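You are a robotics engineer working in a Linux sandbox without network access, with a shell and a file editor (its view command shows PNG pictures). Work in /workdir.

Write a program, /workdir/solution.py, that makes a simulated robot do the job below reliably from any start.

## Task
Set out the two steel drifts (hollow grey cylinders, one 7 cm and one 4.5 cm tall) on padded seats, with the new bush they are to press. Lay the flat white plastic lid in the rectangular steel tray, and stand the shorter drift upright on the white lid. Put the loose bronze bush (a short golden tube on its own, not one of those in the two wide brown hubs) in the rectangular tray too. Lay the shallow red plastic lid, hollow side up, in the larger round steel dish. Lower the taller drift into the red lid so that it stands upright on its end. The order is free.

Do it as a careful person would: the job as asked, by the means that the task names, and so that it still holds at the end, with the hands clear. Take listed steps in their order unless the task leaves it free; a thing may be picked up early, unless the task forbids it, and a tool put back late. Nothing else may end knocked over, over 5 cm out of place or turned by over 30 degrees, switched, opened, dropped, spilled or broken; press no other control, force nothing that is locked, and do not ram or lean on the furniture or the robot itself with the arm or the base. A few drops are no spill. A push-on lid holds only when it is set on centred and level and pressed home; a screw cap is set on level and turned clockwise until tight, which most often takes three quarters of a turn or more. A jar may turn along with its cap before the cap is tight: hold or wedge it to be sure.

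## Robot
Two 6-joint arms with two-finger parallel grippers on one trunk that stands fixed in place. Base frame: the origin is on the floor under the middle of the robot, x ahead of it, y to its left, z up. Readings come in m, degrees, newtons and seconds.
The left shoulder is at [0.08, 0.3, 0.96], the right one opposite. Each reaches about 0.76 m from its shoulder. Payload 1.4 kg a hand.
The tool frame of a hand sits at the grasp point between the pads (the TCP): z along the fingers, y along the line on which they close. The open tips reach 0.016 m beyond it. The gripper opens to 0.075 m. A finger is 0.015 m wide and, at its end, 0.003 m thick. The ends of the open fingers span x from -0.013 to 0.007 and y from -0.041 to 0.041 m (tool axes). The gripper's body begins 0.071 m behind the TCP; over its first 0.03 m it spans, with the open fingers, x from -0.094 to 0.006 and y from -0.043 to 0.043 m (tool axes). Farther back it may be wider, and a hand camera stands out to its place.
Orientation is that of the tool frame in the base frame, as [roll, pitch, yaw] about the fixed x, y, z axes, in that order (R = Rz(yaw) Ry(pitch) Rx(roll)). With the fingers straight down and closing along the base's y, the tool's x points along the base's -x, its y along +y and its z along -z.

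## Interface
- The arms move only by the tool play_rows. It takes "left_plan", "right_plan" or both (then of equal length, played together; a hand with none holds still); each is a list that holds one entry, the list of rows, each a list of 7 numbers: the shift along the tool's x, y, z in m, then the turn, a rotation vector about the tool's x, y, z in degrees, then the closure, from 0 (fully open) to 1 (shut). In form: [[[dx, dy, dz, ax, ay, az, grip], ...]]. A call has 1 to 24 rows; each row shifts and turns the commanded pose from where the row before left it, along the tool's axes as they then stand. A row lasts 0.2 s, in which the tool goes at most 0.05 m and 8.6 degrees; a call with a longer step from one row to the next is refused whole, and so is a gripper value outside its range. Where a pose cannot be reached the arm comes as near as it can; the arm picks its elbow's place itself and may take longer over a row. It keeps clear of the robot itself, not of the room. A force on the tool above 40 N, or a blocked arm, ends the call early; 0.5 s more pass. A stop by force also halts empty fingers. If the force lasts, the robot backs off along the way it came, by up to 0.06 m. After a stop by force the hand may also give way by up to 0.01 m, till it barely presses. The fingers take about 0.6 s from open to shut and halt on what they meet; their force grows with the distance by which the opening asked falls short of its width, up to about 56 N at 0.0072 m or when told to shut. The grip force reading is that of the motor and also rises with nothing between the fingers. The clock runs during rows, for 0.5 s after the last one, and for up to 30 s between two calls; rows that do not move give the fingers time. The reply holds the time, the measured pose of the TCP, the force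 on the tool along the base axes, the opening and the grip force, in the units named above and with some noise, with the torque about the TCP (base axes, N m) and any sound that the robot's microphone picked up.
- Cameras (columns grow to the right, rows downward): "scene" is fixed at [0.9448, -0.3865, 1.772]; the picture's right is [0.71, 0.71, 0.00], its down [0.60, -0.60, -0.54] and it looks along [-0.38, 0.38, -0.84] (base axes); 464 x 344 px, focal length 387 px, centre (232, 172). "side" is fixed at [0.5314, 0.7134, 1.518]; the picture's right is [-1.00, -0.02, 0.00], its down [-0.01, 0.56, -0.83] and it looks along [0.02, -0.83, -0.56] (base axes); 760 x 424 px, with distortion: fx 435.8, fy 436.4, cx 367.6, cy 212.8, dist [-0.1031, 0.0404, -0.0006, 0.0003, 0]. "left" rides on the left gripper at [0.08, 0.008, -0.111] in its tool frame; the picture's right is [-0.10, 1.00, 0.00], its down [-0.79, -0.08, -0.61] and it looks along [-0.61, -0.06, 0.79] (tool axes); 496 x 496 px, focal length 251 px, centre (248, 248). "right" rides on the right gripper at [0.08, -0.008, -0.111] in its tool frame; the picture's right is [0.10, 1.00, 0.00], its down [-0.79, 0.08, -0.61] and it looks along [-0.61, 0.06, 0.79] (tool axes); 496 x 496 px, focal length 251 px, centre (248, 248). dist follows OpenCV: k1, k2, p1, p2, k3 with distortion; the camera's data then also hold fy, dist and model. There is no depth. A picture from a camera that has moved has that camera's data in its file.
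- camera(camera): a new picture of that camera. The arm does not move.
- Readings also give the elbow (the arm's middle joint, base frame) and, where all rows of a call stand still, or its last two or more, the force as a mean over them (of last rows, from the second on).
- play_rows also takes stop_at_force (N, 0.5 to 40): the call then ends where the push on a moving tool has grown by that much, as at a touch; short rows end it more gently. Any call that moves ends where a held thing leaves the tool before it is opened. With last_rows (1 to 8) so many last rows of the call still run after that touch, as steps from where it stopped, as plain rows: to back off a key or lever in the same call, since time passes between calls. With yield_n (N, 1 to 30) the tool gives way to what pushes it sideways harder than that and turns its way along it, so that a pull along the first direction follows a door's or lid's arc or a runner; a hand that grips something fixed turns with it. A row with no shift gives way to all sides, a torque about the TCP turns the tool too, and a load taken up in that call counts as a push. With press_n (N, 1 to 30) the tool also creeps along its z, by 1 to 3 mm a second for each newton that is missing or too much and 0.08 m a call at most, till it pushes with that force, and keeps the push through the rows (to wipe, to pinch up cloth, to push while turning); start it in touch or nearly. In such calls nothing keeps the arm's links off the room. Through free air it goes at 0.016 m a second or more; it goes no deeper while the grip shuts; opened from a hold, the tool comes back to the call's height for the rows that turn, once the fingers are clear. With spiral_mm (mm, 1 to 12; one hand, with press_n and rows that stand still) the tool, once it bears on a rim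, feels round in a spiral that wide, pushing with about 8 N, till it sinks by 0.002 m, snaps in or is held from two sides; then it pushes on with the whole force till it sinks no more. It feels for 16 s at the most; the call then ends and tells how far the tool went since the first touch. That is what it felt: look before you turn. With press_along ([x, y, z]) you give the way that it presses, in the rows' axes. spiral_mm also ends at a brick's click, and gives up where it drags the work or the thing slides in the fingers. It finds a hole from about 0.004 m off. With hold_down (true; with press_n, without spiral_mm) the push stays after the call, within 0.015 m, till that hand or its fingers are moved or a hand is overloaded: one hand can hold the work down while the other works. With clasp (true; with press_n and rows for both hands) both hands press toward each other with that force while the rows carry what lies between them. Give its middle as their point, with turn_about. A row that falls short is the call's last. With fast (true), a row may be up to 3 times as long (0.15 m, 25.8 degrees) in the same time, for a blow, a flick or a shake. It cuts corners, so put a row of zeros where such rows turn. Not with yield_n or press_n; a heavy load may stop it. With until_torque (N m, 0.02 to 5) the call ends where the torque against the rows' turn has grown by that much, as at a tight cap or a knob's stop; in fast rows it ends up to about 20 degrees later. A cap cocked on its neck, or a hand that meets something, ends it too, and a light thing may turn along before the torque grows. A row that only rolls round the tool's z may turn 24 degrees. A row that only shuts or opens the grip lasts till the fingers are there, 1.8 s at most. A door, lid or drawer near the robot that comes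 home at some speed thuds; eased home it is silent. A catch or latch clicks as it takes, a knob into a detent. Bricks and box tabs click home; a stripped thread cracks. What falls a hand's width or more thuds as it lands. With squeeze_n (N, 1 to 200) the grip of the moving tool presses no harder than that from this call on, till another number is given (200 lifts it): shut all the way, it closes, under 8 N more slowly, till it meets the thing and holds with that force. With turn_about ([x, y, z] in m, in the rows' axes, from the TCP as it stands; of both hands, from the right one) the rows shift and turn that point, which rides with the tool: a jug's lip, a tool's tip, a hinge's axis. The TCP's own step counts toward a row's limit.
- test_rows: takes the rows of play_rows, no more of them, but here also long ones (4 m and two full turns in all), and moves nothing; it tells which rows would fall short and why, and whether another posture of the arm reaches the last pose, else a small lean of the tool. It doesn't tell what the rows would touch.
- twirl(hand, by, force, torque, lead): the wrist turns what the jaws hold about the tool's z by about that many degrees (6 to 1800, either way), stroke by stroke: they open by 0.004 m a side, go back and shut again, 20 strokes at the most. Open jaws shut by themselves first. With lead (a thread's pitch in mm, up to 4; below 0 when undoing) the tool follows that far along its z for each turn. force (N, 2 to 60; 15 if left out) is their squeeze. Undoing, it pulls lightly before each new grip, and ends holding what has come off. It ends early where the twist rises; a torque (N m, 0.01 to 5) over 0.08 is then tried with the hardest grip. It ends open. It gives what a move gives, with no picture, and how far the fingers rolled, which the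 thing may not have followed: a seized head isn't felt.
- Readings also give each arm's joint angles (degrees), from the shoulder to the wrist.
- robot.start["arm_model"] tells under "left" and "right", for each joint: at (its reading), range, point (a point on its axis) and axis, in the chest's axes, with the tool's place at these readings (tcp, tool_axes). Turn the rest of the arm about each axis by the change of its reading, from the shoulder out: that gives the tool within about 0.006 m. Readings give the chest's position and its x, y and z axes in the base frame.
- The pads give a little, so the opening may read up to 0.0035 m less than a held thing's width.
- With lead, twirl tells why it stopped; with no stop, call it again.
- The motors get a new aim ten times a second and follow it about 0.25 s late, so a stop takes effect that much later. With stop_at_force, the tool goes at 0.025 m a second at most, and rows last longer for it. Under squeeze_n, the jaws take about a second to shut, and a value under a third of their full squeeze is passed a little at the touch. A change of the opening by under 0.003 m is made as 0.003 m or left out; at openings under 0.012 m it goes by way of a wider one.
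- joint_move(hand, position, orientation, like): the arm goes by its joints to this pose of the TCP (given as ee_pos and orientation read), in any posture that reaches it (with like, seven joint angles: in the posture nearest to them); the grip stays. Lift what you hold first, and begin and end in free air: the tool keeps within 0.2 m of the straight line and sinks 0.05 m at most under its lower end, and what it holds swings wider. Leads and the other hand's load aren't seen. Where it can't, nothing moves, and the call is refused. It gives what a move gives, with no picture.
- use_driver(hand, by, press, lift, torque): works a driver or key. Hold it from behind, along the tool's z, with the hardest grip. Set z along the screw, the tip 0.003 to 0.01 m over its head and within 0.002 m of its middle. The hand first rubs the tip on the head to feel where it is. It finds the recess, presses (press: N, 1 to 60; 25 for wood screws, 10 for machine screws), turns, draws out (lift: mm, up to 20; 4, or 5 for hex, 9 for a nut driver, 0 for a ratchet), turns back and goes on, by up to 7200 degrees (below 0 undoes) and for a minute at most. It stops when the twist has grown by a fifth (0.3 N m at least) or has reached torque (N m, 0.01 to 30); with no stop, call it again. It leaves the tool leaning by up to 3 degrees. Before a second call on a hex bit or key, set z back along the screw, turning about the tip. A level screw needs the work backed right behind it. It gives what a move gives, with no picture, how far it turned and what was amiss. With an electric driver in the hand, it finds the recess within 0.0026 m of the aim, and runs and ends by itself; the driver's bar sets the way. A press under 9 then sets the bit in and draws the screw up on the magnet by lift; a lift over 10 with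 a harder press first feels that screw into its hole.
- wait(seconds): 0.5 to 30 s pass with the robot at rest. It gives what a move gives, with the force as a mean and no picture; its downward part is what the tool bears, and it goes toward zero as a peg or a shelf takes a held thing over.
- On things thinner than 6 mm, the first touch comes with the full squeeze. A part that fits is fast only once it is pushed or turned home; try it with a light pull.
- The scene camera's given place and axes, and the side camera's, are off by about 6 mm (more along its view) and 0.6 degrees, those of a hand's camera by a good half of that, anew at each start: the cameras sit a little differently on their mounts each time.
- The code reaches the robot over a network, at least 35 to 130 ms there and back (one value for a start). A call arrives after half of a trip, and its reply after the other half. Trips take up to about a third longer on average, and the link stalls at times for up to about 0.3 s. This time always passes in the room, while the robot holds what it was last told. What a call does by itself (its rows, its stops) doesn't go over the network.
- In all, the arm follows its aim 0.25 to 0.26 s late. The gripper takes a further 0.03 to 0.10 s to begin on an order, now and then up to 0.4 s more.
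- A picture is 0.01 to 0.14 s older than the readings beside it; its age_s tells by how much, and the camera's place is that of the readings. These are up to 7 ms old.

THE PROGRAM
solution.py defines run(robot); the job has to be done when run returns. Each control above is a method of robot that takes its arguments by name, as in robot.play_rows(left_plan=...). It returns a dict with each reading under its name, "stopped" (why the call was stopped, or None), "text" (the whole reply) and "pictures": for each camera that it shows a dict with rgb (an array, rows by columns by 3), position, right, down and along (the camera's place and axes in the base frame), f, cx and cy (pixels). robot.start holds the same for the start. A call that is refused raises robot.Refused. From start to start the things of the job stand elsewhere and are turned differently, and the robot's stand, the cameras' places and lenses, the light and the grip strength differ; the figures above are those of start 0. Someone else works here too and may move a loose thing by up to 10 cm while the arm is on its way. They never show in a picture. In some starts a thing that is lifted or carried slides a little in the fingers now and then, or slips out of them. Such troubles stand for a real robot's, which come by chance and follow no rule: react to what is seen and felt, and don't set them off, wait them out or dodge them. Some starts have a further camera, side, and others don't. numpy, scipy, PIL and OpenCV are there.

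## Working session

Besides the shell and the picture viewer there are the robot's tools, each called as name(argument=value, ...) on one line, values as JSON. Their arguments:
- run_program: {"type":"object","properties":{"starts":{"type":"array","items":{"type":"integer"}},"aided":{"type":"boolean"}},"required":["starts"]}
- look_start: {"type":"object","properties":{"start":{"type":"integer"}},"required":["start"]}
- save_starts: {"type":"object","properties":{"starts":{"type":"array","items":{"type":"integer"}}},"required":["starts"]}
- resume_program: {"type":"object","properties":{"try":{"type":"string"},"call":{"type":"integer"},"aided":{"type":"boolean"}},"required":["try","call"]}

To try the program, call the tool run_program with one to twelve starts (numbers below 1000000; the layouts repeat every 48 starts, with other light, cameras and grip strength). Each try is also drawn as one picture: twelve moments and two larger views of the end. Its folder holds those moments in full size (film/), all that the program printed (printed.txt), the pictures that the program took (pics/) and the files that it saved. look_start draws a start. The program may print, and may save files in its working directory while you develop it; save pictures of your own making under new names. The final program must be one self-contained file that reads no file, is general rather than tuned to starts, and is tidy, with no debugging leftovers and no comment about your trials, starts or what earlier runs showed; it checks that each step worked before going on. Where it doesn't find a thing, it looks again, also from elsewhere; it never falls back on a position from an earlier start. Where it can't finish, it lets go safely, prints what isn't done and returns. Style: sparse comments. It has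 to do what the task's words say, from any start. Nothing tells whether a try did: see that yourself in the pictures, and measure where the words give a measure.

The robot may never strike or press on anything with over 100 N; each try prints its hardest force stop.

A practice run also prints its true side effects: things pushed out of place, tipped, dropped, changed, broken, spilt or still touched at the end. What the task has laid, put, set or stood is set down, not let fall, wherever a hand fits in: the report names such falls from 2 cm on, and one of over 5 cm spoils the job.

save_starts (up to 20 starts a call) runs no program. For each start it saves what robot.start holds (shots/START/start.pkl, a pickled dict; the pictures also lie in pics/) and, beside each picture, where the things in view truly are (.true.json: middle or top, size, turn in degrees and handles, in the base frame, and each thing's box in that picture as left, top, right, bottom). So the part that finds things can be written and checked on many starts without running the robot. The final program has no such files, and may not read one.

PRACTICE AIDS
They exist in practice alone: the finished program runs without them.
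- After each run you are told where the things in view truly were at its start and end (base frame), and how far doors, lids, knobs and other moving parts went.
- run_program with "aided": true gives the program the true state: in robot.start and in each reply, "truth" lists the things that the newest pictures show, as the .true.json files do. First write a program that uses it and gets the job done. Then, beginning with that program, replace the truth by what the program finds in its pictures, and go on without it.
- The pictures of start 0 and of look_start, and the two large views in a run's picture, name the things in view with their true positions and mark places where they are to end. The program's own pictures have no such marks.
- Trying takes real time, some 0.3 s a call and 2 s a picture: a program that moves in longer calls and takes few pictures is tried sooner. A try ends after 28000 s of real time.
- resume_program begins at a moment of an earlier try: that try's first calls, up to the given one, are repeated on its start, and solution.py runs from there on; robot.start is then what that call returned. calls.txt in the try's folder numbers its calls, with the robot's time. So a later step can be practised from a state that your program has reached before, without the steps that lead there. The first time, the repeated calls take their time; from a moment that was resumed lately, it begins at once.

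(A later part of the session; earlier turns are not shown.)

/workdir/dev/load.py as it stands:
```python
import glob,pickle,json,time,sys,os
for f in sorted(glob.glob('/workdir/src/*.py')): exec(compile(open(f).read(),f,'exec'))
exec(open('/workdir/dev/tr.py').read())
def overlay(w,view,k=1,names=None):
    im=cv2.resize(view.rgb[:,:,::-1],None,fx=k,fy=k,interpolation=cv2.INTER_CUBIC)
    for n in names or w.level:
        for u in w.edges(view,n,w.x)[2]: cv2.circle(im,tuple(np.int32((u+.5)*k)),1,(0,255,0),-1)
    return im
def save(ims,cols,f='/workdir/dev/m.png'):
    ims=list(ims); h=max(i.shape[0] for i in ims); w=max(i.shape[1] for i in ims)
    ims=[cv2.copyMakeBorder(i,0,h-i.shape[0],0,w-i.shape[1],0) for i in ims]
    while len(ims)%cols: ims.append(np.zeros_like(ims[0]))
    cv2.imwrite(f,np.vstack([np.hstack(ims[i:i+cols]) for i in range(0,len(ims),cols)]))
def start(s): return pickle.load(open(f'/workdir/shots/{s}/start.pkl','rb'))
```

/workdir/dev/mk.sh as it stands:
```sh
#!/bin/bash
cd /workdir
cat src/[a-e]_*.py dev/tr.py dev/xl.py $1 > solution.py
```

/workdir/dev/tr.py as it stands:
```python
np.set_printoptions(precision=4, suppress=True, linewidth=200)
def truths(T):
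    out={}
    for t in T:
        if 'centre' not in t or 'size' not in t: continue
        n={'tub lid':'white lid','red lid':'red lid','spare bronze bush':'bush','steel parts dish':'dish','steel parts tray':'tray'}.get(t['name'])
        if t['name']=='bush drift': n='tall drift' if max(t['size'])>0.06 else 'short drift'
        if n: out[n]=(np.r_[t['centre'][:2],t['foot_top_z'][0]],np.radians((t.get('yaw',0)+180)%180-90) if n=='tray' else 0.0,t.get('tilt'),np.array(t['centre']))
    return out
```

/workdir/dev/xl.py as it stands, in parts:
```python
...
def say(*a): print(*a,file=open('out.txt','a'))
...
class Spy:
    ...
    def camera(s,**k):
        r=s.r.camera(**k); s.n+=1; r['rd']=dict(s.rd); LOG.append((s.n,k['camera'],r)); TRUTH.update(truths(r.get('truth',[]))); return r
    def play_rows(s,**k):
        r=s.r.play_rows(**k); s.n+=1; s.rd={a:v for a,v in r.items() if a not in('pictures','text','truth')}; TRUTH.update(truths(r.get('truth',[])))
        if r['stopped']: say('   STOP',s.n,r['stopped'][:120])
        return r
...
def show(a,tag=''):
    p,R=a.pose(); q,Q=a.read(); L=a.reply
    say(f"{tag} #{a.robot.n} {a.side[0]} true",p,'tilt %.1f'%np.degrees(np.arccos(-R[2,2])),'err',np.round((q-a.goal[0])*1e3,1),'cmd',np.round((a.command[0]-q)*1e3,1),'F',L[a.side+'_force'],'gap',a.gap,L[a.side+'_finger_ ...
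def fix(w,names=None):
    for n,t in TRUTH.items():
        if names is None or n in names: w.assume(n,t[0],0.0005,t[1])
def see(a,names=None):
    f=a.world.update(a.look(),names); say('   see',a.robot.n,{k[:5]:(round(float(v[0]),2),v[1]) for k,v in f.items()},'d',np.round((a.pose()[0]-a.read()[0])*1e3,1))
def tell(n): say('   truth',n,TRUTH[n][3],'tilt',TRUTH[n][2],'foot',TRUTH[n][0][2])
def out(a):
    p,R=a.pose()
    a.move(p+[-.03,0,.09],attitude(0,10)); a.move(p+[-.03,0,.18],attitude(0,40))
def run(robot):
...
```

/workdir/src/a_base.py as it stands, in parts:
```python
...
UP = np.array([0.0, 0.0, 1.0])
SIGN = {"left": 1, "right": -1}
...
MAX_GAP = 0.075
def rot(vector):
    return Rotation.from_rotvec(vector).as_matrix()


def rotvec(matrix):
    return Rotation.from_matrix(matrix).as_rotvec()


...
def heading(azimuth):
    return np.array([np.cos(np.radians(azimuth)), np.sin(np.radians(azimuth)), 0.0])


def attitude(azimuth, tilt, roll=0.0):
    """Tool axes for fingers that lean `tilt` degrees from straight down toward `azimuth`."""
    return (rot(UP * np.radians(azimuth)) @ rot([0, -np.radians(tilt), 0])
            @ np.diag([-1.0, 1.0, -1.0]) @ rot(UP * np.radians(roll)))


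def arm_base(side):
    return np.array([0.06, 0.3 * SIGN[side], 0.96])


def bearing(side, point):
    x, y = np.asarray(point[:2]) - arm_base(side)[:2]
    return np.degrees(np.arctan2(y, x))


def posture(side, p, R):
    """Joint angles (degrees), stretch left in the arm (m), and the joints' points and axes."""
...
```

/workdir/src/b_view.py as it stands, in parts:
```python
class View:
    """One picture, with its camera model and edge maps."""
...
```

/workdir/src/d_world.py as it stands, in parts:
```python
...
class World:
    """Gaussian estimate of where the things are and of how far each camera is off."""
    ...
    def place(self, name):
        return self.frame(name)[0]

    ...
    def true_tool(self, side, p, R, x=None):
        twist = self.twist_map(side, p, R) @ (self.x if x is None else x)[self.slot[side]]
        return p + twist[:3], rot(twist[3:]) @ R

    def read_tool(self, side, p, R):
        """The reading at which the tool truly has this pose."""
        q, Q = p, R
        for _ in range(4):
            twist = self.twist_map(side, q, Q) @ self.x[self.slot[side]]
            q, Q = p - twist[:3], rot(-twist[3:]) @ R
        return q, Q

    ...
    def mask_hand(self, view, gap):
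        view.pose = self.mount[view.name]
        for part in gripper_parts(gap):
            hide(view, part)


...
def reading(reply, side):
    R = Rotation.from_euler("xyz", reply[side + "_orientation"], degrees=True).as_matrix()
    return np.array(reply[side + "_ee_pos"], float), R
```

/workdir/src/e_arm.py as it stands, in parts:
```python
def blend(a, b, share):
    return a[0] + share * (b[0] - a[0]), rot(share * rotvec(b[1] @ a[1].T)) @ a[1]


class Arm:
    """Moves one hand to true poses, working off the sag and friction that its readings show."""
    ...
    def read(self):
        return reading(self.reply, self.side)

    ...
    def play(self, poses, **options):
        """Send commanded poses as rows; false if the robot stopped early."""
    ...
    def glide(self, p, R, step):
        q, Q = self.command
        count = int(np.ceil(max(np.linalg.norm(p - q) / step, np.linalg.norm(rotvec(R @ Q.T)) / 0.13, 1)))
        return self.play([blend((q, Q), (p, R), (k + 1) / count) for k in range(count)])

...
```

```bash
cd /workdir; cat > dev/fric.py <<'EOF'
exec(open('/workdir/dev/load.py').read())
st,LOG,M=pickle.load(open(glob.glob(f'runs/{sys.argv[1]}*/log.pkl')[0],'rb'))
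np.set_printoptions(precision=2,suppress=True,linewidth=200,sign=' ',floatmode='fixed')
last=None
for i,(side,cmd,goal,rd,F) in enumerate(M[:int(sys.argv[2])]):
    c=posture(side,*cmd)[0]; r=posture(side,*rd)[0]
    if last is not None: print(i,'dcmd',' '.join('%6.2f'%v for v in c-last[0]),'| dread',' '.join('%6.2f'%v for v in r-last[1]),'| c-r',' '.join('%5.2f'%v for v in c-r))
    last=c,r
EOF
python3 dev/fric.py 008 42
```

```text
1 dcmd  -0.05 -25.02   9.57 -14.55   0.10  -0.01 | dread   0.23 -25.59   9.60 -13.81  -0.29   0.14 | c-r -0.23 -0.26  0.40 -0.54  0.29 -0.10
2 dcmd  -1.23  37.72 -42.48   9.76  -0.13   0.15 | dread  -1.12  36.81 -41.49   8.78   0.16  -0.10 | c-r -0.35  0.65 -0.59  0.44 -0.00  0.15
3 dcmd   0.00   0.00   0.00   0.00   0.00   0.00 | dread  -0.01   0.51  -0.91   0.51  -0.01   0.16 | c-r -0.34  0.14  0.33 -0.07  0.01 -0.01
4 dcmd   0.31  -7.10  44.66 -51.56   0.20  -3.56 | dread   0.01  -6.93  44.80 -51.47  -0.01  -3.21 | c-r -0.04 -0.02  0.19 -0.16  0.22 -0.36
5 dcmd  -0.05   2.91   2.97  -5.53  -0.12  -0.11 | dread   0.01   2.45   2.74  -5.29   0.07  -0.05 | c-r -0.11  0.44  0.41 -0.40  0.03 -0.42
6 dcmd  -0.10   0.45   0.40  -0.40   0.03  -0.42 | dread  -0.09   0.52   0.33  -0.40   0.01  -0.69 | c-r -0.12  0.37  0.48 -0.40  0.04 -0.14
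7 dcmd  -0.02   0.52   0.77  -1.32  -0.15  -0.03 | dread  -0.03   0.36   0.50  -0.76   0.01  -0.03 | c-r -0.12  0.52  0.74 -0.95 -0.12 -0.15
8 dcmd  -0.00   0.39   0.49  -0.88   0.00  -0.00 | dread   0.01   0.59   0.54  -0.93  -0.02  -0.01 | c-r -0.13  0.33  0.69 -0.90 -0.10 -0.14
9 dcmd  -0.00   0.30   0.36  -0.66   0.00  -0.00 | dread  -0.02   0.05   0.26  -0.61   0.04   0.01 | c-r -0.10  0.59  0.78 -0.95 -0.14 -0.15
10 dcmd   0.00   1.46  -2.26   0.80  -0.00   0.00 | dread  -0.06   0.88  -1.14   0.38   0.23  -0.04 | c-r -0.04  1.17 -0.34 -0.53 -0.37 -0.10
11 dcmd   0.00   1.57  -2.19   0.62  -0.00   0.00 | dread   0.01   1.71  -2.47   0.88   0.29  -0.00 | c-r -0.05  1.02 -0.06 -0.78 -0.66 -0.10
12 dcmd   0.00   0.78  -1.11   0.33  -0.00   0.00 | dread   0.01   0.71  -0.99   0.28  -0.01   0.01 | c-r -0.06  1.10 -0.18 -0.74 -0.65 -0.11
13 dcmd   0.00   0.00   0.00   0.00   0.00   0.00 | dread   0.03   0.48  -0.13  -0.98  -0.40   0.00 | c-r -0.09  0.62 -0.04  0.24 -0.25 -0.11
14 dcmd   0.00  -3.30  -5.68   8.99  -0.00   0.00 | dread  -0.12  -1.64  -5.59   9.04   0.01  -0.09 | c-r  0.02 -1.05 -0.13  0.19 -0.26 -0.02
15 dcmd  -0.00   3.12   5.45  -8.56   0.00  -0.00 | dread  -0.01   1.48   5.00  -7.70  -0.06  -0.05 | c-r  0.04  0.59  0.31 -0.67 -0.20  0.03
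16 dcmd   0.00   0.00   0.00   0.00   0.00   0.00 | dread  -0.06  -0.03   0.28  -0.47  -0.06  -0.09 | c-r  0.10  0.62  0.03 -0.21 -0.14  0.12
17 dcmd  -0.00  -8.44  -3.28  11.72   0.00  -0.00 | dread   0.02  -7.69  -2.31  10.91  -0.03   0.08 | c-r  0.07 -0.13 -0.95  0.61 -0.11  0.04
18 dcmd   0.00   0.00   0.00   0.00   0.00   0.00 | dread   0.04  -0.01  -0.01   0.02   0.05  -0.04 | c-r  0.04 -0.13 -0.94  0.59 -0.15  0.08
19 dcmd  -0.24  24.37 -40.56  36.19  -0.00  -0.18 | dread  -0.16  23.69 -41.29  36.79   0.08  -0.01 | c-r -0.05  0.55 -0.21 -0.01 -0.23 -0.08
20 dcmd   0.00   0.40  -1.01   0.50  -0.09   0.27 | dread   0.00   0.19  -0.64   0.25  -0.08   0.19 | c-r -0.05  0.76 -0.57  0.24 -0.24  0.00
21 dcmd  -0.11  -0.19   7.11  -7.16   0.26   0.18 | dread  -0.00   0.26   5.36  -5.91   0.02   0.01 | c-r -0.15  0.31  1.19 -1.01  0.00  0.17
22 dcmd  -0.11  -0.25   1.42  -1.01   0.24   0.25 | dread  -0.04  -0.05   1.86  -1.30   0.09   0.13 | c-r -0.23  0.11  0.74 -0.72  0.15  0.29
23 dcmd  -0.07  -0.24  -0.37   0.26   0.15   0.12 | dread  -0.00  -0.07   0.12  -0.14   0.06   0.09 | c-r -0.29 -0.06  0.25 -0.32  0.24  0.33
24 dcmd  -0.07  -0.16  -0.51   0.41   0.09   0.04 | dread  -0.09   0.09  -0.39   0.39  -0.01   0.01 | c-r -0.27 -0.31  0.13 -0.31  0.34  0.35
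25 dcmd   0.02  -0.25  -0.13   0.01   0.10   0.03 | dread  -0.17  -0.00  -0.09   0.02   0.30   0.21 | c-r -0.09 -0.56  0.09 -0.32  0.15  0.18
26 dcmd   0.19  -0.25  -0.04  -0.00  -0.19  -0.18 | dread   0.11  -0.06  -0.20   0.06  -0.05  -0.07 | c-r -0.01 -0.74  0.24 -0.37  0.01  0.07
27 dcmd   0.06   0.02   1.20  -1.21  -0.03   0.07 | dread   0.10  -0.16   1.09  -1.34  -0.12   0.10 | c-r -0.06 -0.57  0.35 -0.24  0.10  0.04
28 dcmd  -0.00   0.08   0.78  -0.86   0.00  -0.00 | dread  -0.14   0.03   0.89  -0.71   0.16  -0.13 | c-r  0.09 -0.52  0.24 -0.39 -0.06  0.17
29 dcmd  -0.00   0.07   0.57  -0.64   0.00  -0.00 | dread   0.03  -0.04   0.64  -0.79  -0.00   0.04 | c-r  0.06 -0.40  0.17 -0.23 -0.05  0.13
30 dcmd  -0.00   2.03  -3.55   1.52   0.00  -0.00 | dread  -0.02   0.84  -2.70   0.76   0.03  -0.07 | c-r  0.08  0.79 -0.68  0.53 -0.08  0.20
31 dcmd  -0.00   2.14  -3.57   1.43   0.00  -0.00 | dread   0.06   2.14  -3.45   1.32  -0.03   0.06 | c-r  0.01  0.80 -0.80  0.64 -0.05  0.14
32 dcmd  -0.00   1.11  -1.88   0.77   0.00  -0.00 | dread  -0.05   1.05  -1.86   0.81   0.02  -0.04 | c-r  0.06  0.86 -0.82  0.60 -0.07  0.18
33 dcmd   0.00   0.00   0.00   0.00   0.00   0.00 | dread  -0.01   0.38  -0.54   0.77   0.02   0.05 | c-r  0.07  0.48 -0.28 -0.17 -0.09  0.13
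34 dcmd   0.00   0.67 -10.71  10.04  -0.00   0.00 | dread   0.04   0.47  -9.90   9.13  -0.05  -0.04 | c-r  0.03  0.68 -1.09  0.75 -0.04  0.17
35 dcmd  -0.00  -0.69  10.29  -9.60   0.00  -0.00 | dread  -0.02  -0.34   8.60  -8.36   0.02  -0.01 | c-r  0.05  0.33  0.59 -0.49 -0.06  0.18
36 dcmd   0.00   0.00   0.00   0.00   0.00   0.00 | dread   0.03   0.10   0.57  -0.47   0.07   0.02 | c-r  0.02  0.23  0.02 -0.01 -0.13  0.17
37 dcmd   0.00  -4.79  -5.70  10.49  -0.00   0.00 | dread   0.07  -4.41  -4.06   9.17   0.02   0.04 | c-r -0.05 -0.16 -1.62  1.31 -0.15  0.13
38 dcmd   0.00   0.00   0.00   0.00   0.00   0.00 | dread   0.02   0.02  -0.02  -0.01  -0.01   0.02 | c-r -0.07 -0.18 -1.61  1.32 -0.14  0.11
39 dcmd   0.04 -18.07  41.89 -43.81  -0.12   0.05 | dread  -0.13 -17.40  39.46 -41.73  -0.07   0.08 | c-r  0.09 -0.85  0.82 -0.77 -0.19  0.07
40 dcmd   0.16  -0.41   0.84  -0.43  -0.25  -0.16 | dread   0.13  -0.82   1.62  -0.91  -0.14  -0.04 | c-r  0.12 -0.44  0.04 -0.30 -0.30 -0.05
41 dcmd   0.15   2.29   4.24  -6.42  -0.02   0.02 | dread   0.12   0.97   4.18  -6.56  -0.08  -0.01 | c-r  0.15  0.88  0.10 -0.15 -0.24 -0.02
```

```bash
cd /workdir
cat > dev/e6.py <<'EOF'
def main(r):
    w=World(r.start)
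    for side in SIGN:
      a=Arm(r,w,side); out(a)
      for pose in ((arm_base(side)+[.45,0,.08],attitude(0,45)),(arm_base(side)+[.64,0,.08],attitude(0,60))):
        a.glide(*pose,.03); a.play([a.command]*3)
        ang,_,pts,axes=posture(side,*pose); res=[]
        for j in range(6):
            def at(d):
                Q=rot(axes[j]*np.radians(d)); return pts[j]+Q@(pose[0]-pts[j]),Q@pose[1]
            e=[]
            for d in (-3,-.5,3,.5):
                a.play([blend(a.command,at(d),.5),at(d)]); e0=posture(side,*a.command)[0][j]-posture(side,*a.read())[0][j]
                e.append(e0)
                if abs(d)<1:
                    a.play([a.command]*4); e.append(posture(side,*a.command)[0][j]-posture(side,*a.read())[0][j])
            res.append([(e[1]-e[4])/2,(e[2]-e[5])/2,(e[2]+e[5])/2])
        say(side,np.round(np.array(res).T,2).tolist())
      a.glide(arm_base(side)+[.3,0,.1],attitude(0,40),.03)
EOF
dev/mk.sh dev/e6.py
```

```text
(no output)
```

run_program(starts=[1,2], aided=true)

```text
start 1: the program ran to its end; ended at 181 s after 158 calls; force stops 0; side effects: none; picture: runs/009_start1/film.png
truly, at the start (base frame, m): tub lid middle [0.58, -0.302, 0.902], turned 170.0 degrees; steel parts tray top [0.73, -0.18, 0.902], turned -90.0 degrees; bush drift middle [0.6, -0.111, 0.922], turned -19.0 degrees; spare bronze bush middle [0.59, -0.18, 0.91], turned -90.0 degrees; red lid middle [0.608, 0.229, 0.906], turned 56.0 degrees; dish top [0.711, 0.033, 0.914], turned -96.0 degrees; bush drift middle [0.585, 0.013, 0.935], turned 68.0 degrees; red lid top [0.608, 0.229, 0.904], turned 56.0 degrees; steel parts tray middle [0.73, -0.18, 0.928], turned -90.0 degrees; hex key middle [0.704, -0.534, 0.902], turned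 -175.0 degrees; steel parts dish middle [0.711, 0.033, 0.921], turned -96.0 degrees
truly, at the end (base frame, m): tub lid middle [0.58, -0.302, 0.902], turned 170.0 degrees; steel parts tray top [0.73, -0.18, 0.902], turned -90.0 degrees; bush drift middle [0.6, -0.111, 0.922], turned -19.0 degrees; spare bronze bush middle [0.59, -0.18, 0.91], turned -90.0 degrees; red lid middle [0.608, 0.229, 0.906], turned 56.0 degrees; dish top [0.711, 0.033, 0.914], turned -96.0 degrees; bush drift middle [0.585, 0.013, 0.935], turned 68.0 degrees; red lid top [0.608, 0.229, 0.904], turned 56.0 degrees; steel parts tray middle [0.73, -0.18, 0.928], turned -90.0 degrees; hex key middle [0.704, -0.534, 0.902], turned -175.0 degrees
truly, parts that move: bath start key slides from 0 (shut) to 2 (open) mm: -0 at the start, -0 to -0 on the way, -0 at the end; bath heat key slides from 0 (shut) to 2 (open) mm: -0 at the start, -0 to -0 on the way, -0 at the end; pliers handle turns from 0 (shut) to 24 (open) degrees: -0 at the start, -0 to -0 on the way, -0 at the end; test key slides from 0 (shut) to 2 (open) mm: -0 at the start, -0 to -0 on the way, -0 at the end; tester on key slides from 0 (shut) to 2 (open) mm: -0 at the start, -0 to -0 on the way, -0 at the end

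start 2: the program ran to its end; ended at 192 s after 158 calls; force stops 0; side effects: none; picture: runs/009_start2/film.png
truly, at the start (base frame, m): tub lid middle [0.532, -0.215, 0.902], turned 169.0 degrees; steel parts tray top [0.68, -0.13, 0.902], turned -90.0 degrees; bush drift middle [0.539, 0.015, 0.922], turned -141.0 degrees; spare bronze bush middle [0.54, -0.13, 0.91], turned -90.0 degrees; red lid middle [0.527, 0.284, 0.906], turned 6.0 degrees; dish top [0.68, 0.09, 0.914], turned -90.0 degrees; bush drift middle [0.533, 0.076, 0.935], turned 164.0 degrees; red lid top [0.527, 0.284, 0.904], turned 6.0 degrees; hex key middle [0.654, -0.484, 0.902], turned -175.0 degrees; steel parts tray middle [0.68, -0.13, 0.928], turned -90.0 degrees; steel parts dish middle [0.68, 0.09, 0.921], turned -90.0 degrees; ring pliers middle [0.794, -0.478, 0.906], turned -90.0 degrees; pliers handle middle [0.781, -0.526, 0.906], turned to -0.0 degrees (shut 0.0, open 24.0); funnel middle [0.83, 0.19, 0.962], turned -90.0 degrees
truly, at the end (base frame, m): tub lid middle [0.532, -0.215, 0.902], turned 169.0 degrees; steel parts tray top [0.68, -0.13, 0.902], turned -90.0 degrees; bush drift middle [0.539, 0.015, 0.922], turned -141.0 degrees; spare bronze bush middle [0.54, -0.13, 0.91], turned -90.0 degrees; red lid middle [0.527, 0.284, 0.906], turned 6.0 degrees; dish top [0.68, 0.09, 0.914], turned -90.0 degrees; bush drift middle [0.533, 0.076, 0.935], turned 164.0 degrees; red lid top [0.527, 0.284, 0.904], turned 6.0 degrees; hex key middle [0.654, -0.484, 0.902], turned -175.0 degrees; steel parts tray middle [0.68, -0.13, 0.928], turned -90.0 degrees; steel parts dish middle [0.68, 0.09, 0.921], turned -90.0 degrees
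truly, parts that move: pliers handle turns from 0 (shut) to 24 (open) degrees: -0 at the start, -0 to -0 on the way, -0 at the end; tester on key slides from 0 (shut) to 2 (open) mm: -0 at the start, -0 to -0 on the way, -0 at the end
```

```bash
cd /workdir; cat runs/009*/out.txt | cut -c1-190
```

```text
left [[0.06, 0.78, 0.24, 0.81, 0.28, 0.3], [0.04, 0.78, 0.16, 0.63, 0.34, 0.34], [-0.1, -0.39, -0.23, -0.0, -0.04, 0.27]]
left [[0.12, 0.59, -0.57, 0.07, 0.33, 0.42], [0.1, 0.6, -0.5, 0.2, 0.41, 0.46], [0.02, 0.06, 0.14, 0.24, -0.14, 0.06]]
right [[0.15, 0.49, 0.52, 0.76, 0.38, 0.3], [0.14, 0.43, 0.5, 0.76, 0.35, 0.31], [0.09, 0.21, 0.04, -0.03, -0.3, 0.08]]
right [[0.07, 0.95, -0.61, 0.4, 0.3, 0.43], [0.06, 0.87, -0.6, 0.4, 0.32, 0.4], [0.09, 0.75, -0.42, -0.37, -0.24, -0.01]]
left [[0.35, 0.8, 0.15, 0.76, 0.34, 0.39], [0.33, 0.78, 0.12, 0.77, 0.25, 0.38], [0.1, 0.35, -0.23, 0.04, -0.05, -0.06]]
left [[0.15, 0.79, -0.2, 0.42, 0.06, 0.49], [0.12, 0.76, -0.02, 0.37, 0.01, 0.49], [0.07, -0.25, -0.44, -0.13, -0.04, -0.07]]
right [[0.14, 0.74, 0.33, 0.08, 0.33, 0.32], [0.14, 0.6, 0.29, 0.06, 0.33, 0.35], [0.04, -0.23, -0.22, -0.04, -0.05, -0.04]]
right [[0.01, 0.83, -0.1, 0.55, 0.33, 0.36], [0.05, 0.84, 0.12, 0.6, 0.39, 0.39], [0.03, 0.12, -0.09, 0.44, 0.07, -0.03]]
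```

```bash
cd /workdir; cat > src/e_arm.py <<'EOF'
BACKLASH = np.radians([0.15, 0.75, 0.2, 0.5, 0.33, 0.38])


def blend(a, b, share):
    return a[0] + share * (b[0] - a[0]), rot(share * rotvec(b[1] @ a[1].T)) @ a[1]


def between(a, b, step):
    count = int(np.ceil(max(np.linalg.norm(b[0] - a[0]) / step, np.linalg.norm(rotvec(b[1] @ a[1].T)) / 0.09, 1)))
    return [blend(a, b, (k + 1) / count) for k in range(count)]


class Arm:
    """Moves one hand to true poses, working off the sag and friction that its readings show."""

    def __init__(self, robot, world, side):
        self.robot, self.world, self.side = robot, world, side
        self.reply = robot.start
        self.command = self.goal = self.read()
        self.lead = np.zeros(6)
        self.grip = 0.0

    def read(self):
        return reading(self.reply, self.side)

    def pose(self):
        return self.world.true_tool(self.side, *self.read())

    @property
    def gap(self):
        return self.reply[self.side + "_finger_gap"]

    def play(self, poses, **options):
        """Send commanded poses as rows; false if the robot stopped early."""
        poses = [q for a, b in zip([self.command] + poses, poses) for q in between(a, b, 0.048)]
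        for first in range(0, len(poses), 24):
            rows = []
            for p, R in poses[first:first + 24]:
                q, Q = self.command
                rows.append([*(Q.T @ (p - q)), *np.degrees(rotvec(Q.T @ R)), self.grip])
                self.command = p, R
            self.reply = self.robot.play_rows(**{self.side + "_plan": [np.array(rows).tolist()]}, **options)
            if self.reply["stopped"]:
                self.command = self.goal = self.read()
                self.lead = np.zeros(6)
                return False
        return True

    def leading(self, pose):
        """The pose that the motors must aim at for the friction in the joints to leave the tool at this one."""
        _, _, points, axes = posture(self.side, *pose)
        return pose[0] + self.lead @ np.cross(axes, pose[0] - points), rot(self.lead @ axes) @ pose[1]

    def travel(self, start, goals, step, rest):
        p, R = self.leading(start)
        shift, turn = self.command[0] - p, self.command[1] @ R.T
        angles, poses = posture(self.side, *start)[0], []
        for a, b in zip([start] + goals, goals):
            for pose in between(a, b, step):
                before, angles = angles, posture(self.side, *pose)[0]
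                self.lead = np.clip(self.lead + 8 * np.radians(angles - before), -BACKLASH, BACKLASH)
                p, R = self.leading(pose)
                poses.append((p + shift, turn @ R))
        self.goal = goals[-1]
        return self.play(poses + poses[-1:] * rest)

    def move(self, *poses, step=0.03, tolerance=None):
        """Go through free air along true poses."""
        goals = [self.world.read_tool(self.side, *pose) for pose in poses]
        done = self.travel(self.read(), goals, step, 1 if tolerance else 0)
        for _ in range(4 if tolerance else 0):
            if not done or np.linalg.norm(self.goal[0] - self.read()[0]) < tolerance:
                break
            done = self.travel(self.read(), goals[-1:], step, 1)
        return done

    def push(self, *poses, step=0.005):
        """Go on from the last goal, so that what the hand touches holds it back softly."""
        return self.travel(self.goal, [self.world.read_tool(self.side, *pose) for pose in poses], step, 1)

    def set_gap(self, gap, **options):
        self.grip = float(np.clip(1 - gap / MAX_GAP, 0, 1))
        return self.play([self.command], **options)

    def look(self):
        view = View(self.side, self.robot.camera(camera=self.side)["pictures"][self.side])
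        self.world.mask_hand(view, self.gap)
        return view


EOF
python3 - <<'EOF'
import re
s=open('/workdir/dev/xl.py').read()
s=s.replace("a.move(p+[-.03,0,.09],attitude(0,10)); a.move(p+[-.03,0,.18],attitude(0,40))","a.move((p+[-.03,0,.09],attitude(0,10)),(p+[-.03,0,.18],attitude(0,40)))")
open('/workdir/dev/xl.py','w').write(s)
EOF
cat > dev/e7.py <<'EOF'
def main(r):
    w=World(r.start); fix(w); a=Arm(r,w,'right'); out(a)
    c=w.place('white lid'); az=bearing('right',c); edge=w.place('tray')[0]-.2; X=heading(0)
    a.move((c-0.07*heading(az)+[0,0,.17],attitude(az,35))); see(a); show(a,'survey')
    tip=np.array([.006,0,.016]); R=attitude(0,45)
    g=c+0.02*X+[0,0,.005]-R@tip
    a.set_gap(0.03)
    a.move((g+[0,0,.04],R),tolerance=.002); see(a); show(a,'hi')
    a.move((g+[0,0,.008],R),tolerance=.001); show(a,'pre')
    for dz in (.002,-.002,-.006):
        a.push((g+[0,0,dz],R)); show(a,'down')
    d=c[0]-edge-.014
    for k in (.33,.66,1):
        a.push((g-k*d*X+[0,0,-.006],R)); show(a,'drag'); a.look(); tell('white lid')
    a.push((g-d*X+[0,0,.03],R)); show(a,'up')
    fix(w,['white lid']); c=w.place('white lid')
    a.move((c-.10*X+[0,0,.06],attitude(0,50))); see(a); a.set_gap(.04)
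    R=attitude(0,80,90); g=c+[0,0,.0025]-(.0445-.020+.016)*X
    a.move((g-.05*X+[0,0,.005],R),tolerance=.002); show(a,'before'); see(a)
    a.move((g,R),step=.01,tolerance=.0015); show(a,'in'); a.look(); r.camera(camera='side'); tell('white lid')
    a.set_gap(0,squeeze_n=40); show(a,'shut'); a.look(); tell('white lid')
    a.push((g+[0,0,.03],R)); show(a,'lift'); a.look(); tell('white lid')
    R2=attitude(0,55,90)
    a.move((g+[0,0,.14],R2)); show(a,'tilt'); a.look(); tell('white lid')
    t=w.place('tray'); z=R2[:,2]
    g2=t+[.056,0,.002]-(.089-.004)*z
    a.move((g2+[0,0,.08],R2),tolerance=.002); show(a,'over'); see(a,['tray','dish']); tell('white lid')
    for dz in (.03,.015,.008,.002,-.002):
        a.move((g2+[0,0,dz],R2),step=.01); show(a,'lower'); 
    a.look(); r.camera(camera='side'); tell('white lid')
    a.set_gap(.014); show(a,'open'); a.look(); r.camera(camera='side'); tell('white lid')
    a.push((g2-.03*z+[0,0,.003],R2)); show(a,'back'); a.look(); r.camera(camera='side'); tell('white lid')
    a.move((g2-.03*z+[0,0,.08],R2))
EOF
dev/mk.sh dev/e7.py
```

```text
(no output)
```

run_program(starts=[0], aided=true)

```text
start 0: the program ran to its end; ended at 59 s after 57 calls; force stops 1, the hardest at 41 N; side effects: none; picture: runs/010_start0/film.png
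truly, at the start (base frame, m): tub lid middle [0.582, -0.313, 0.902], turned -95.0 degrees; steel parts tray top [0.73, -0.18, 0.902], turned -90.0 degrees; bush drift middle [0.591, -0.034, 0.922], turned 74.0 degrees; spare bronze bush middle [0.59, -0.18, 0.91], turned -90.0 degrees; red lid middle [0.687, 0.234, 0.906], turned 77.0 degrees; dish top [0.73, 0.04, 0.914], turned -90.0 degrees; bush drift middle [0.558, 0.115, 0.935], turned 132.0 degrees; red lid top [0.687, 0.234, 0.904], turned 77.0 degrees; steel parts tray middle [0.73, -0.18, 0.928], turned -90.0 degrees; hex key middle [0.704, -0.534, 0.902], turned -175.0 degrees; steel parts dish middle [0.73, 0.04, 0.921], turned -90.0 degrees
truly, at the end (base frame, m): tub lid middle [0.582, -0.313, 0.902], turned -95.0 degrees; steel parts tray top [0.73, -0.18, 0.902], turned -90.0 degrees; bush drift middle [0.591, -0.034, 0.922], turned 74.0 degrees; spare bronze bush middle [0.59, -0.18, 0.91], turned -90.0 degrees; red lid middle [0.687, 0.234, 0.906], turned 77.0 degrees; dish top [0.73, 0.04, 0.914], turned -90.0 degrees; bush drift middle [0.558, 0.115, 0.935], turned 132.0 degrees; red lid top [0.687, 0.234, 0.904], turned 77.0 degrees; steel parts tray middle [0.73, -0.18, 0.928], turned -90.0 degrees; steel parts dish middle [0.73, 0.04, 0.921], turned -90.0 degrees; servo cover middle [0.88, 0.0, 0.906], turned -90.0 degrees; test key middle [1.019, -0.1, 0.935], slid to -0.0 (shut 0.0, open 0.002); tester on key middle [1.019, -0.06, 0.935], slid to -0.0 (shut 0.0, open 0.002); ring pliers middle [0.844, -0.528, 0.906], turned -90.0 degrees; funnel middle [0.88, 0.14, 0.962], turned -90.0 degrees; pliers handle middle [0.831, -0.576, 0.906], turned to -0.0 degrees (shut 0.0, open 24.0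)
truly, parts that move: pliers handle turns from 0 (shut) to 24 (open) degrees: -0 at the start, -0 to -0 on the way, -0 at the end; test key slides from 0 (shut) to 2 (open) mm: -0 at the start, -0 to -0 on the way, -0 at the end; tester on key slides from 0 (shut) to 2 (open) mm: -0 at the start, -0 to -0 on the way, -0 at the end
```

```bash
cd /workdir; cat runs/010*/out.txt | cut -c1-170 ; ls runs/010*/pics/*.png | xargs -n1 basename | tr '\n' ' '
```

```text
   see 3 {'white': (0.62, 75), 'short': (0.97, 9), 'bush': (0.75, 58), 'tray': (0.61, 157), 'dish': (0.42, 81)} d [2.3 1.2 1.5]
survey #3 r true [ 0.5109 -0.3086  1.0635] tilt 35.7 err [-3.4  1.5 -8. ] cmd [ 3.2 -3.5 -0.5] F [-9.1, 0.0, -6.0] gap 0.0751 0.1 slack 52/57
   see 7 {'white': (0.73, 77), 'bush': (0.75, 37), 'tray': (0.52, 110)} d [0.  0.5 3.6]
hi #7 r true [ 0.5942 -0.313   0.9613] tilt 44.9 err [ 1.   0.4 -0.1] cmd [ 1.  -0.2 -6.7] F [-4.4, -0.2, 0.2] gap 0.0302 0.0 slack 85/90
pre #12 r true [ 0.5938 -0.3152  0.9273] tilt 44.7 err [-1.2 -2.2 -1.2] cmd [ 0.4 -1.2  0.4] F [-2.9, 0.2, -0.8] gap 0.0302 0.1 slack 100/104
down #13 r true [ 0.5964 -0.3151  0.9275] tilt 45.4 err [ 1.5 -2.1  4.9] cmd [-0.9 -1.3 -8.6] F [0.1, -0.4, 1.7] gap 0.0302 0.0 slack 100/105
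down #14 r true [ 0.5961 -0.3149  0.9225] tilt 45.1 err [ 1.2 -1.9  3.9] cmd [-0.6 -1.5 -7.6] F [-0.3, -0.1, 1.8] gap 0.0302 0.1 slack 101/106
down #15 r true [ 0.5961 -0.3152  0.9196] tilt 45.2 err [ 1.2 -2.2  5. ] cmd [-0.7 -1.2 -8.7] F [0.7, 0.9, 1.4] gap 0.0302 0.1 slack 103/107
drag #16 r true [ 0.5841 -0.315   0.9198] tilt 45.4 err [ 1.8 -2.   5.2] cmd [ 0.1 -0.7  4.5] F [5.3, -0.7, 0.2] gap 0.0302 0.0 slack 114/119
   truth white lid [ 0.581 -0.313  0.902] tilt 0 foot 0.9
drag #18 r true [ 0.5706 -0.3139  0.9193] tilt 45.6 err [ 0.8 -0.9  4.7] cmd [ 1.  -1.   4.8] F [4.3, 0.3, -0.2] gap 0.0302 0.1 slack 128/132
   truth white lid [ 0.581 -0.313  0.902] tilt 0 foot 0.9
drag #20 r true [ 0.557  -0.3137  0.9193] tilt 45.5 err [ 0.1 -0.7  4.7] cmd [ 1.7 -0.7  4.6] F [4.9, 0.6, 0.0] gap 0.0302 0.0 slack 140/144
   truth white lid [ 0.581 -0.313  0.902] tilt 0 foot 0.9
up #22 r true [ 0.5558 -0.314   0.9507] tilt 44.8 err [-1.1 -1.   0.2] cmd [ 0.8 -0.3  9.4] F [0.9, 0.2, -2.6] gap 0.0302 0.0 slack 123/128
   see 24 {'white': (0.82, 75), 'short': (0.5, 26), 'bush': (0.29, 58), 'tray': (0.37, 130), 'dish': (0.48, 61)} d [-1.2  0.8  5.1]
before #27 r true [ 0.4908 -0.3135  0.9084] tilt 79.9 err [ 0.3 -0.5  0.9] cmd [2.  1.1 4.3] F [0.0, -0.9, -5.4] gap 0.0403 0.1 slack 331/336
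   see 28 {'white': (0.74, 75), 'tray': (0.15, 76)} d [-3.2 -3.  10.2]
   STOP 30 stopped in row 3 (right hand): the force on the tool passed its limit at 41 N (the readings are from after the stop); th
in #30 r true [ 0.5259 -0.3126  0.9031] tilt 80.2 err [0. 0. 0.] cmd [0. 0. 0.] F [-1.2, -0.8, 0.3] gap 0.0403 0.1 slack 295/300
   truth white lid [ 0.581 -0.313  0.902] tilt 0 foot 0.9
shut #33 r true [ 0.523  -0.3135  0.9   ] tilt 79.6 err [-3.  -0.9 -3.1] cmd [3.  0.9 3.1] F [-5.5, 0.1, 1.4] gap 0.0 39.6 slack 298/303
   truth white lid [ 0.582 -0.313  0.902] tilt 0 foot 0.9
lift #35 r true [ 0.524  -0.3135  0.9027] tilt 73.9 err [-17.3  -0.4 -29.5] cmd [18.6  0.6 34.9] F [-16.3, -2.0, -1.2] gap 0.0 39.2 slack 293/298
   truth white lid [ 0.582 -0.313  0.902] tilt 0 foot 0.9
tilt #37 r true [ 0.5609 -0.3129  1.0644] tilt 60.0 err [20.9  0.1 21.4] cmd [-3.9  0.7  4.2] F [-1.8, -0.3, -2.3] gap 0.0 40.2 slack 157/160
   truth white lid [ 0.582 -0.313  0.902] tilt 0 foot 0.9
over #42 r true [ 0.7154 -0.1816  1.0301] tilt 54.9 err [-1.1 -1.  -0.6] cmd [-6.4  1.4 12.8] F [7.7, 1.5, 1.7] gap 0.0 40.2 slack 22/26
   see 43 {'tray': (0.81, 91)} d [ 2.5 -5.   3.8]
   truth white lid [ 0.582 -0.313  0.902] tilt 0 foot 0.9
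lower #44 r true [ 0.7163 -0.1793  0.9834] tilt 55.1 err [-0.1  1.3  2.6] cmd [-4.3  5.9  6.4] F [0.2, -1.0, 1.0] gap 0.0 39.8 slack 40/43
lower #45 r true [ 0.7173 -0.1814  0.9678] tilt 55.5 err [ 0.9 -0.7  2. ] cmd [-4.2  1.8 -5.4] F [-9.0, -1.4, -0.5] gap 0.0 39.8 slack 46/49
lower #46 r true [ 0.7159 -0.1794  0.9594] tilt 55.0 err [-0.6  1.3  0.6] cmd [-4.5  3.2 -5.9] F [1.3, -0.1, 1.3] gap 0.0 39.8 slack 47/51
lower #47 r true [ 0.7169 -0.1824  0.9518] tilt 54.8 err [ 0.4 -1.7 -1. ] cmd [-4.3  1.6 -5.2] F [0.2, -0.5, 1.4] gap 0.0 39.6 slack 48/52
lower #48 r true [ 0.7165 -0.1783  0.9488] tilt 55.1 err [0.1 2.4 0. ] cmd [-5.5  4.6 -4.9] F [5.7, 0.4, 1.8] gap 0.0 39.6 slack 50/53
   truth white lid [ 0.582 -0.313  0.902] tilt 0 foot 0.9
open #51 r true [ 0.7179 -0.1783  0.95  ] tilt 55.6 err [1.5 2.4 1.2] cmd [-6.9  4.6 -6.1] F [-2.8, -1.6, 0.6] gap 0.0139 0.0 slack 50/53
   truth white lid [ 0.582 -0.313  0.902] tilt 0 foot 0.9
back #54 r true [ 0.6953 -0.1781  0.9742] tilt 55.9 err [3.5 2.6 3.2] cmd [-8.4  2.4  8.3] F [6.6, 0.1, 0.1] gap 0.014 0.1 slack 65/68
   truth white lid [ 0.582 -0.313  0.902] tilt 0 foot 0.9
000_left.png 000_right.png 000_scene.png 000_side.png 003_right.png 008_right.png 020_right.png 022_right.png 025_right.png 028_right.png 034_right.png 037_right.png 038_side.png 041_right.png 043_right.png 045_right.png 051_right.png 058_right.png 059_side.png 062_right.png 063_side.png 065_right.png 066_side.png 
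```

```bash
cd /workdir; python3 - <<'EOF'
s=open('src/e_arm.py').read()
s=s.replace("[0.15, 0.75, 0.2, 0.5, 0.33, 0.38]","[0.07, 0.55, 0.15, 0.35, 0.25, 0.28]")
s=s.replace("def travel(self, start, goals, step, rest):","def travel(self, start, goals, step, rest, **options):").replace("poses[-1:] * rest)","poses[-1:] * rest, **options)")
s=s.replace("step, 1 if tolerance else 0)","step, 2 if tolerance else 0)")
s=s.replace("def push(self, *poses, step=0.005):","def push(self, *poses, step=0.005, **options):").replace("for pose in poses], step, 1)","for pose in poses], step, 1, **options)")
open('src/e_arm.py','w').write(s)
s=open('dev/e7.py').read()
a=s.index("    for dz in (.002,-.002"); b=s.index("    fix(w,['white lid'])")
s=s[:a]+'''    a.push((g,R)); show(a,'down')
    P=dict(press_n=5,press_along=(R.T@-UP).tolist())
    a.play([a.command]*6,**P); show(a,'press'); say(a.reply['text'][-300:])
    d=c[0]-edge-.014
    for k in (.33,.66,1):
        a.push((g-k*d*X,R),step=.003,**P); show(a,'drag'); a.look(); tell('white lid')
    a.move((a.pose()[0]+[0,0,.04],R)); show(a,'up'); a.look(); tell('white lid')
    if TRUTH['white lid'][0][0]>edge+.022: return
'''+s[b:]
open('dev/e7.py','w').write(s)
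EOF
dev/mk.sh dev/e7.py
```

```text
(no output)
```

run_program(starts=[0], aided=true)

```text
start 0: the program ran to its end; ended at 27 s after 23 calls; force stops 0; side effects: gel lid is still touched; picture: runs/011_start0/film.png
truly, at the start (base frame, m): tub lid middle [0.582, -0.313, 0.902], turned -95.0 degrees; steel parts tray top [0.73, -0.18, 0.902], turned -90.0 degrees; bush drift middle [0.591, -0.034, 0.922], turned 74.0 degrees; spare bronze bush middle [0.59, -0.18, 0.91], turned -90.0 degrees; red lid middle [0.687, 0.234, 0.906], turned 77.0 degrees; dish top [0.73, 0.04, 0.914], turned -90.0 degrees; bush drift middle [0.558, 0.115, 0.935], turned 132.0 degrees; red lid top [0.687, 0.234, 0.904], turned 77.0 degrees; steel parts tray middle [0.73, -0.18, 0.928], turned -90.0 degrees; hex key middle [0.704, -0.534, 0.902], turned -175.0 degrees; steel parts dish middle [0.73, 0.04, 0.921], turned -90.0 degrees
truly, at the end (base frame, m): tub lid middle [0.575, -0.313, 0.902], turned -94.0 degrees; steel parts tray top [0.73, -0.18, 0.902], turned -90.0 degrees; bush drift middle [0.591, -0.034, 0.922], turned 74.0 degrees; spare bronze bush middle [0.59, -0.18, 0.91], turned -90.0 degrees; red lid middle [0.687, 0.234, 0.906], turned 77.0 degrees; dish top [0.73, 0.04, 0.914], turned -90.0 degrees; bush drift middle [0.558, 0.115, 0.935], turned 132.0 degrees; red lid top [0.687, 0.234, 0.904], turned 77.0 degrees; steel parts tray middle [0.73, -0.18, 0.928], turned -90.0 degrees; hex key middle [0.704, -0.534, 0.902], turned -175.0 degrees; ring pliers middle [0.844, -0.528, 0.906], turned -90.0 degrees; pliers handle middle [0.831, -0.576, 0.906], turned to -0.0 degrees (shut 0.0, open 24.0); steel parts dish middle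 [0.73, 0.04, 0.921], turned -90.0 degrees; servo cover middle [0.88, 0.0, 0.906], turned -90.0 degrees
truly, parts that move: pliers handle turns from 0 (shut) to 24 (open) degrees: -0 at the start, -0 to -0 on the way, -0 at the end
```

```bash
cd /workdir; cat runs/011*/out.txt | cut -c1-170 ; ls runs/011*/pics/*.png | xargs -n1 basename | tr '\n' ' '
```

```text
   see 3 {'white': (0.67, 75), 'short': (0.84, 1), 'bush': (0.74, 58), 'tray': (0.63, 159), 'dish': (0.48, 75)} d [-1.6 -1.4  6.7]
survey #3 r true [ 0.5077 -0.3128  1.0707] tilt 35.3 err [-2.7 -0.1 -6. ] cmd [ 3.  -1.4 -0.5] F [-9.4, 0.5, -6.2] gap 0.0751 0.1 slack 52/52
   see 8 {'white': (0.75, 77), 'bush': (0.74, 42), 'tray': (0.49, 110)} d [-4.6 -1.5  4.2]
hi #8 r true [ 0.5923 -0.3126  0.9576] tilt 44.9 err [ 1.4 -0.1  0.4] cmd [ 3.5 -0.6  9.5] F [-2.0, 0.3, -2.4] gap 0.0302 0.0 slack 88/93
pre #13 r true [ 0.5964 -0.3135  0.929 ] tilt 45.3 err [ 1.5 -0.5  0.5] cmd [ 0.5 -1.4  6.2] F [4.8, 0.1, 0.0] gap 0.0302 0.0 slack 98/104
down #14 r true [ 0.5975 -0.3133  0.9261] tilt 45.7 err [ 2.6 -0.3  5.5] cmd [-1.4 -1.6 -8.7] F [0.3, 0.0, 2.9] gap 0.0302 0.1 slack 100/106
press #15 r true [ 0.6036 -0.3139  0.9187] tilt 47.6 err [ 8.8 -0.8 -2. ] cmd [-7.6 -1.1 -1.2] F [0.2, 0.0, 4.0] gap 0.0302 0.0 slack 105/111
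0302
right_finger_force: 0.0
right_joint angles: [-1.3, 32.4, 0.0, 87.9, 12.9, 88.6, -5.0]
right_elbow: [0.2218, -0.3039, 1.1831]
right joints allow a turn about the tool's z of: [120.0, -110.0]
chest position: [-0.0001, 0.0001, 0.9599]
chest axes: [[1.0, 0.0, 0.0], [0.0, 1.0, 0.0], [0.0, 0.0, 1.0]]
drag #16 r true [ 0.6024 -0.3139  0.9173] tilt 51.5 err [20.3 -0.9 -3.5] cmd [-18.3  -0.3  10.1] F [1.4, 0.5, 3.6] gap 0.0302 0.0 slack 122/128
   truth white lid [ 0.582 -0.313  0.902] tilt 0 foot 0.9
drag #18 r true [ 0.5987 -0.3143  0.916 ] tilt 54.3 err [29.2 -1.2 -4.9] cmd [-27.2   0.8  11.4] F [2.1, 0.9, 4.9] gap 0.0302 0.0 slack 137/143
   truth white lid [ 0.582 -0.313  0.902] tilt 0 foot 0.9
drag #20 r true [ 0.5924 -0.3144  0.9155] tilt 56.2 err [35.9 -1.2 -5.5] cmd [-33.9   0.8  11.9] F [4.4, 0.9, 6.2] gap 0.0302 0.0 slack 150/157
   truth white lid [ 0.582 -0.313  0.902] tilt 0 foot 0.9
up #22 r true [ 0.5731 -0.3136  0.9196] tilt 39.0 err [-19.6   0.7 -35.6] cmd [-15.9   0.   37.7] F [-2.8, -0.2, 1.5] gap 0.0302 0.0 slack 96/102
   truth white lid [ 0.575 -0.313  0.902] tilt 0 foot 0.9
000_left.png 000_right.png 000_scene.png 000_side.png 003_right.png 009_right.png 020_right.png 023_right.png 025_right.png 027_right.png 
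```

```bash
cd /workdir
python3 - <<'EOF'
s=open('dev/e7.py').read()
a=s.index("    a.push((g,R)); show(a,'down')"); b=s.index("    a.move((a.pose()[0]+[0,0,.04],R))")
s=s[:a]+'''    for k in range(9):
        a.push((g-k*.003*UP,R)); show(a,'down')
        if np.degrees(np.arccos(-a.pose()[1][2,2]))>47.2: break
    g0=g-k*.003*UP
    d=c[0]-edge-.014
    for k in (.33,.66,1):
        a.push((g0-k*d*X,R),step=.004); show(a,'drag'); a.look(); tell('white lid')
    a.push((g-d*X+.01*UP,R)); show(a,'off')
'''+s[b:]
open('dev/e7.py','w').write(s)
EOF
dev/mk.sh dev/e7.py
```

```text
(no output)
```

run_program(starts=[0], aided=true)

```text
start 0: the program ran to its end; ended at 28 s after 25 calls; force stops 0; side effects: none; picture: runs/012_start0/film.png
truly, at the start (base frame, m): tub lid middle [0.582, -0.313, 0.902], turned -95.0 degrees; steel parts tray top [0.73, -0.18, 0.902], turned -90.0 degrees; bush drift middle [0.591, -0.034, 0.922], turned 74.0 degrees; spare bronze bush middle [0.59, -0.18, 0.91], turned -90.0 degrees; red lid middle [0.687, 0.234, 0.906], turned 77.0 degrees; dish top [0.73, 0.04, 0.914], turned -90.0 degrees; bush drift middle [0.558, 0.115, 0.935], turned 132.0 degrees; red lid top [0.687, 0.234, 0.904], turned 77.0 degrees; steel parts tray middle [0.73, -0.18, 0.928], turned -90.0 degrees; hex key middle [0.704, -0.534, 0.902], turned -175.0 degrees; steel parts dish middle [0.73, 0.04, 0.921], turned -90.0 degrees
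truly, at the end (base frame, m): tub lid middle [0.583, -0.313, 0.902], turned -95.0 degrees; steel parts tray top [0.73, -0.18, 0.902], turned -90.0 degrees; bush drift middle [0.591, -0.034, 0.922], turned 74.0 degrees; spare bronze bush middle [0.59, -0.18, 0.91], turned -90.0 degrees; red lid middle [0.687, 0.234, 0.906], turned 77.0 degrees; dish top [0.73, 0.04, 0.914], turned -90.0 degrees; bush drift middle [0.558, 0.115, 0.935], turned 132.0 degrees; red lid top [0.687, 0.234, 0.904], turned 77.0 degrees; steel parts tray middle [0.73, -0.18, 0.928], turned -90.0 degrees; hex key middle [0.704, -0.534, 0.902], turned -175.0 degrees; ring pliers middle [0.844, -0.528, 0.906], turned -90.0 degrees; pliers handle middle [0.831, -0.576, 0.906], turned to -0.0 degrees (shut 0.0, open 24.0); steel parts dish middle [0.73, 0.04, 0.921], turned -90.0 degrees
truly, parts that move: pliers handle turns from 0 (shut) to 24 (open) degrees: -0 at the start, -0 to -0 on the way, -0 at the end
```

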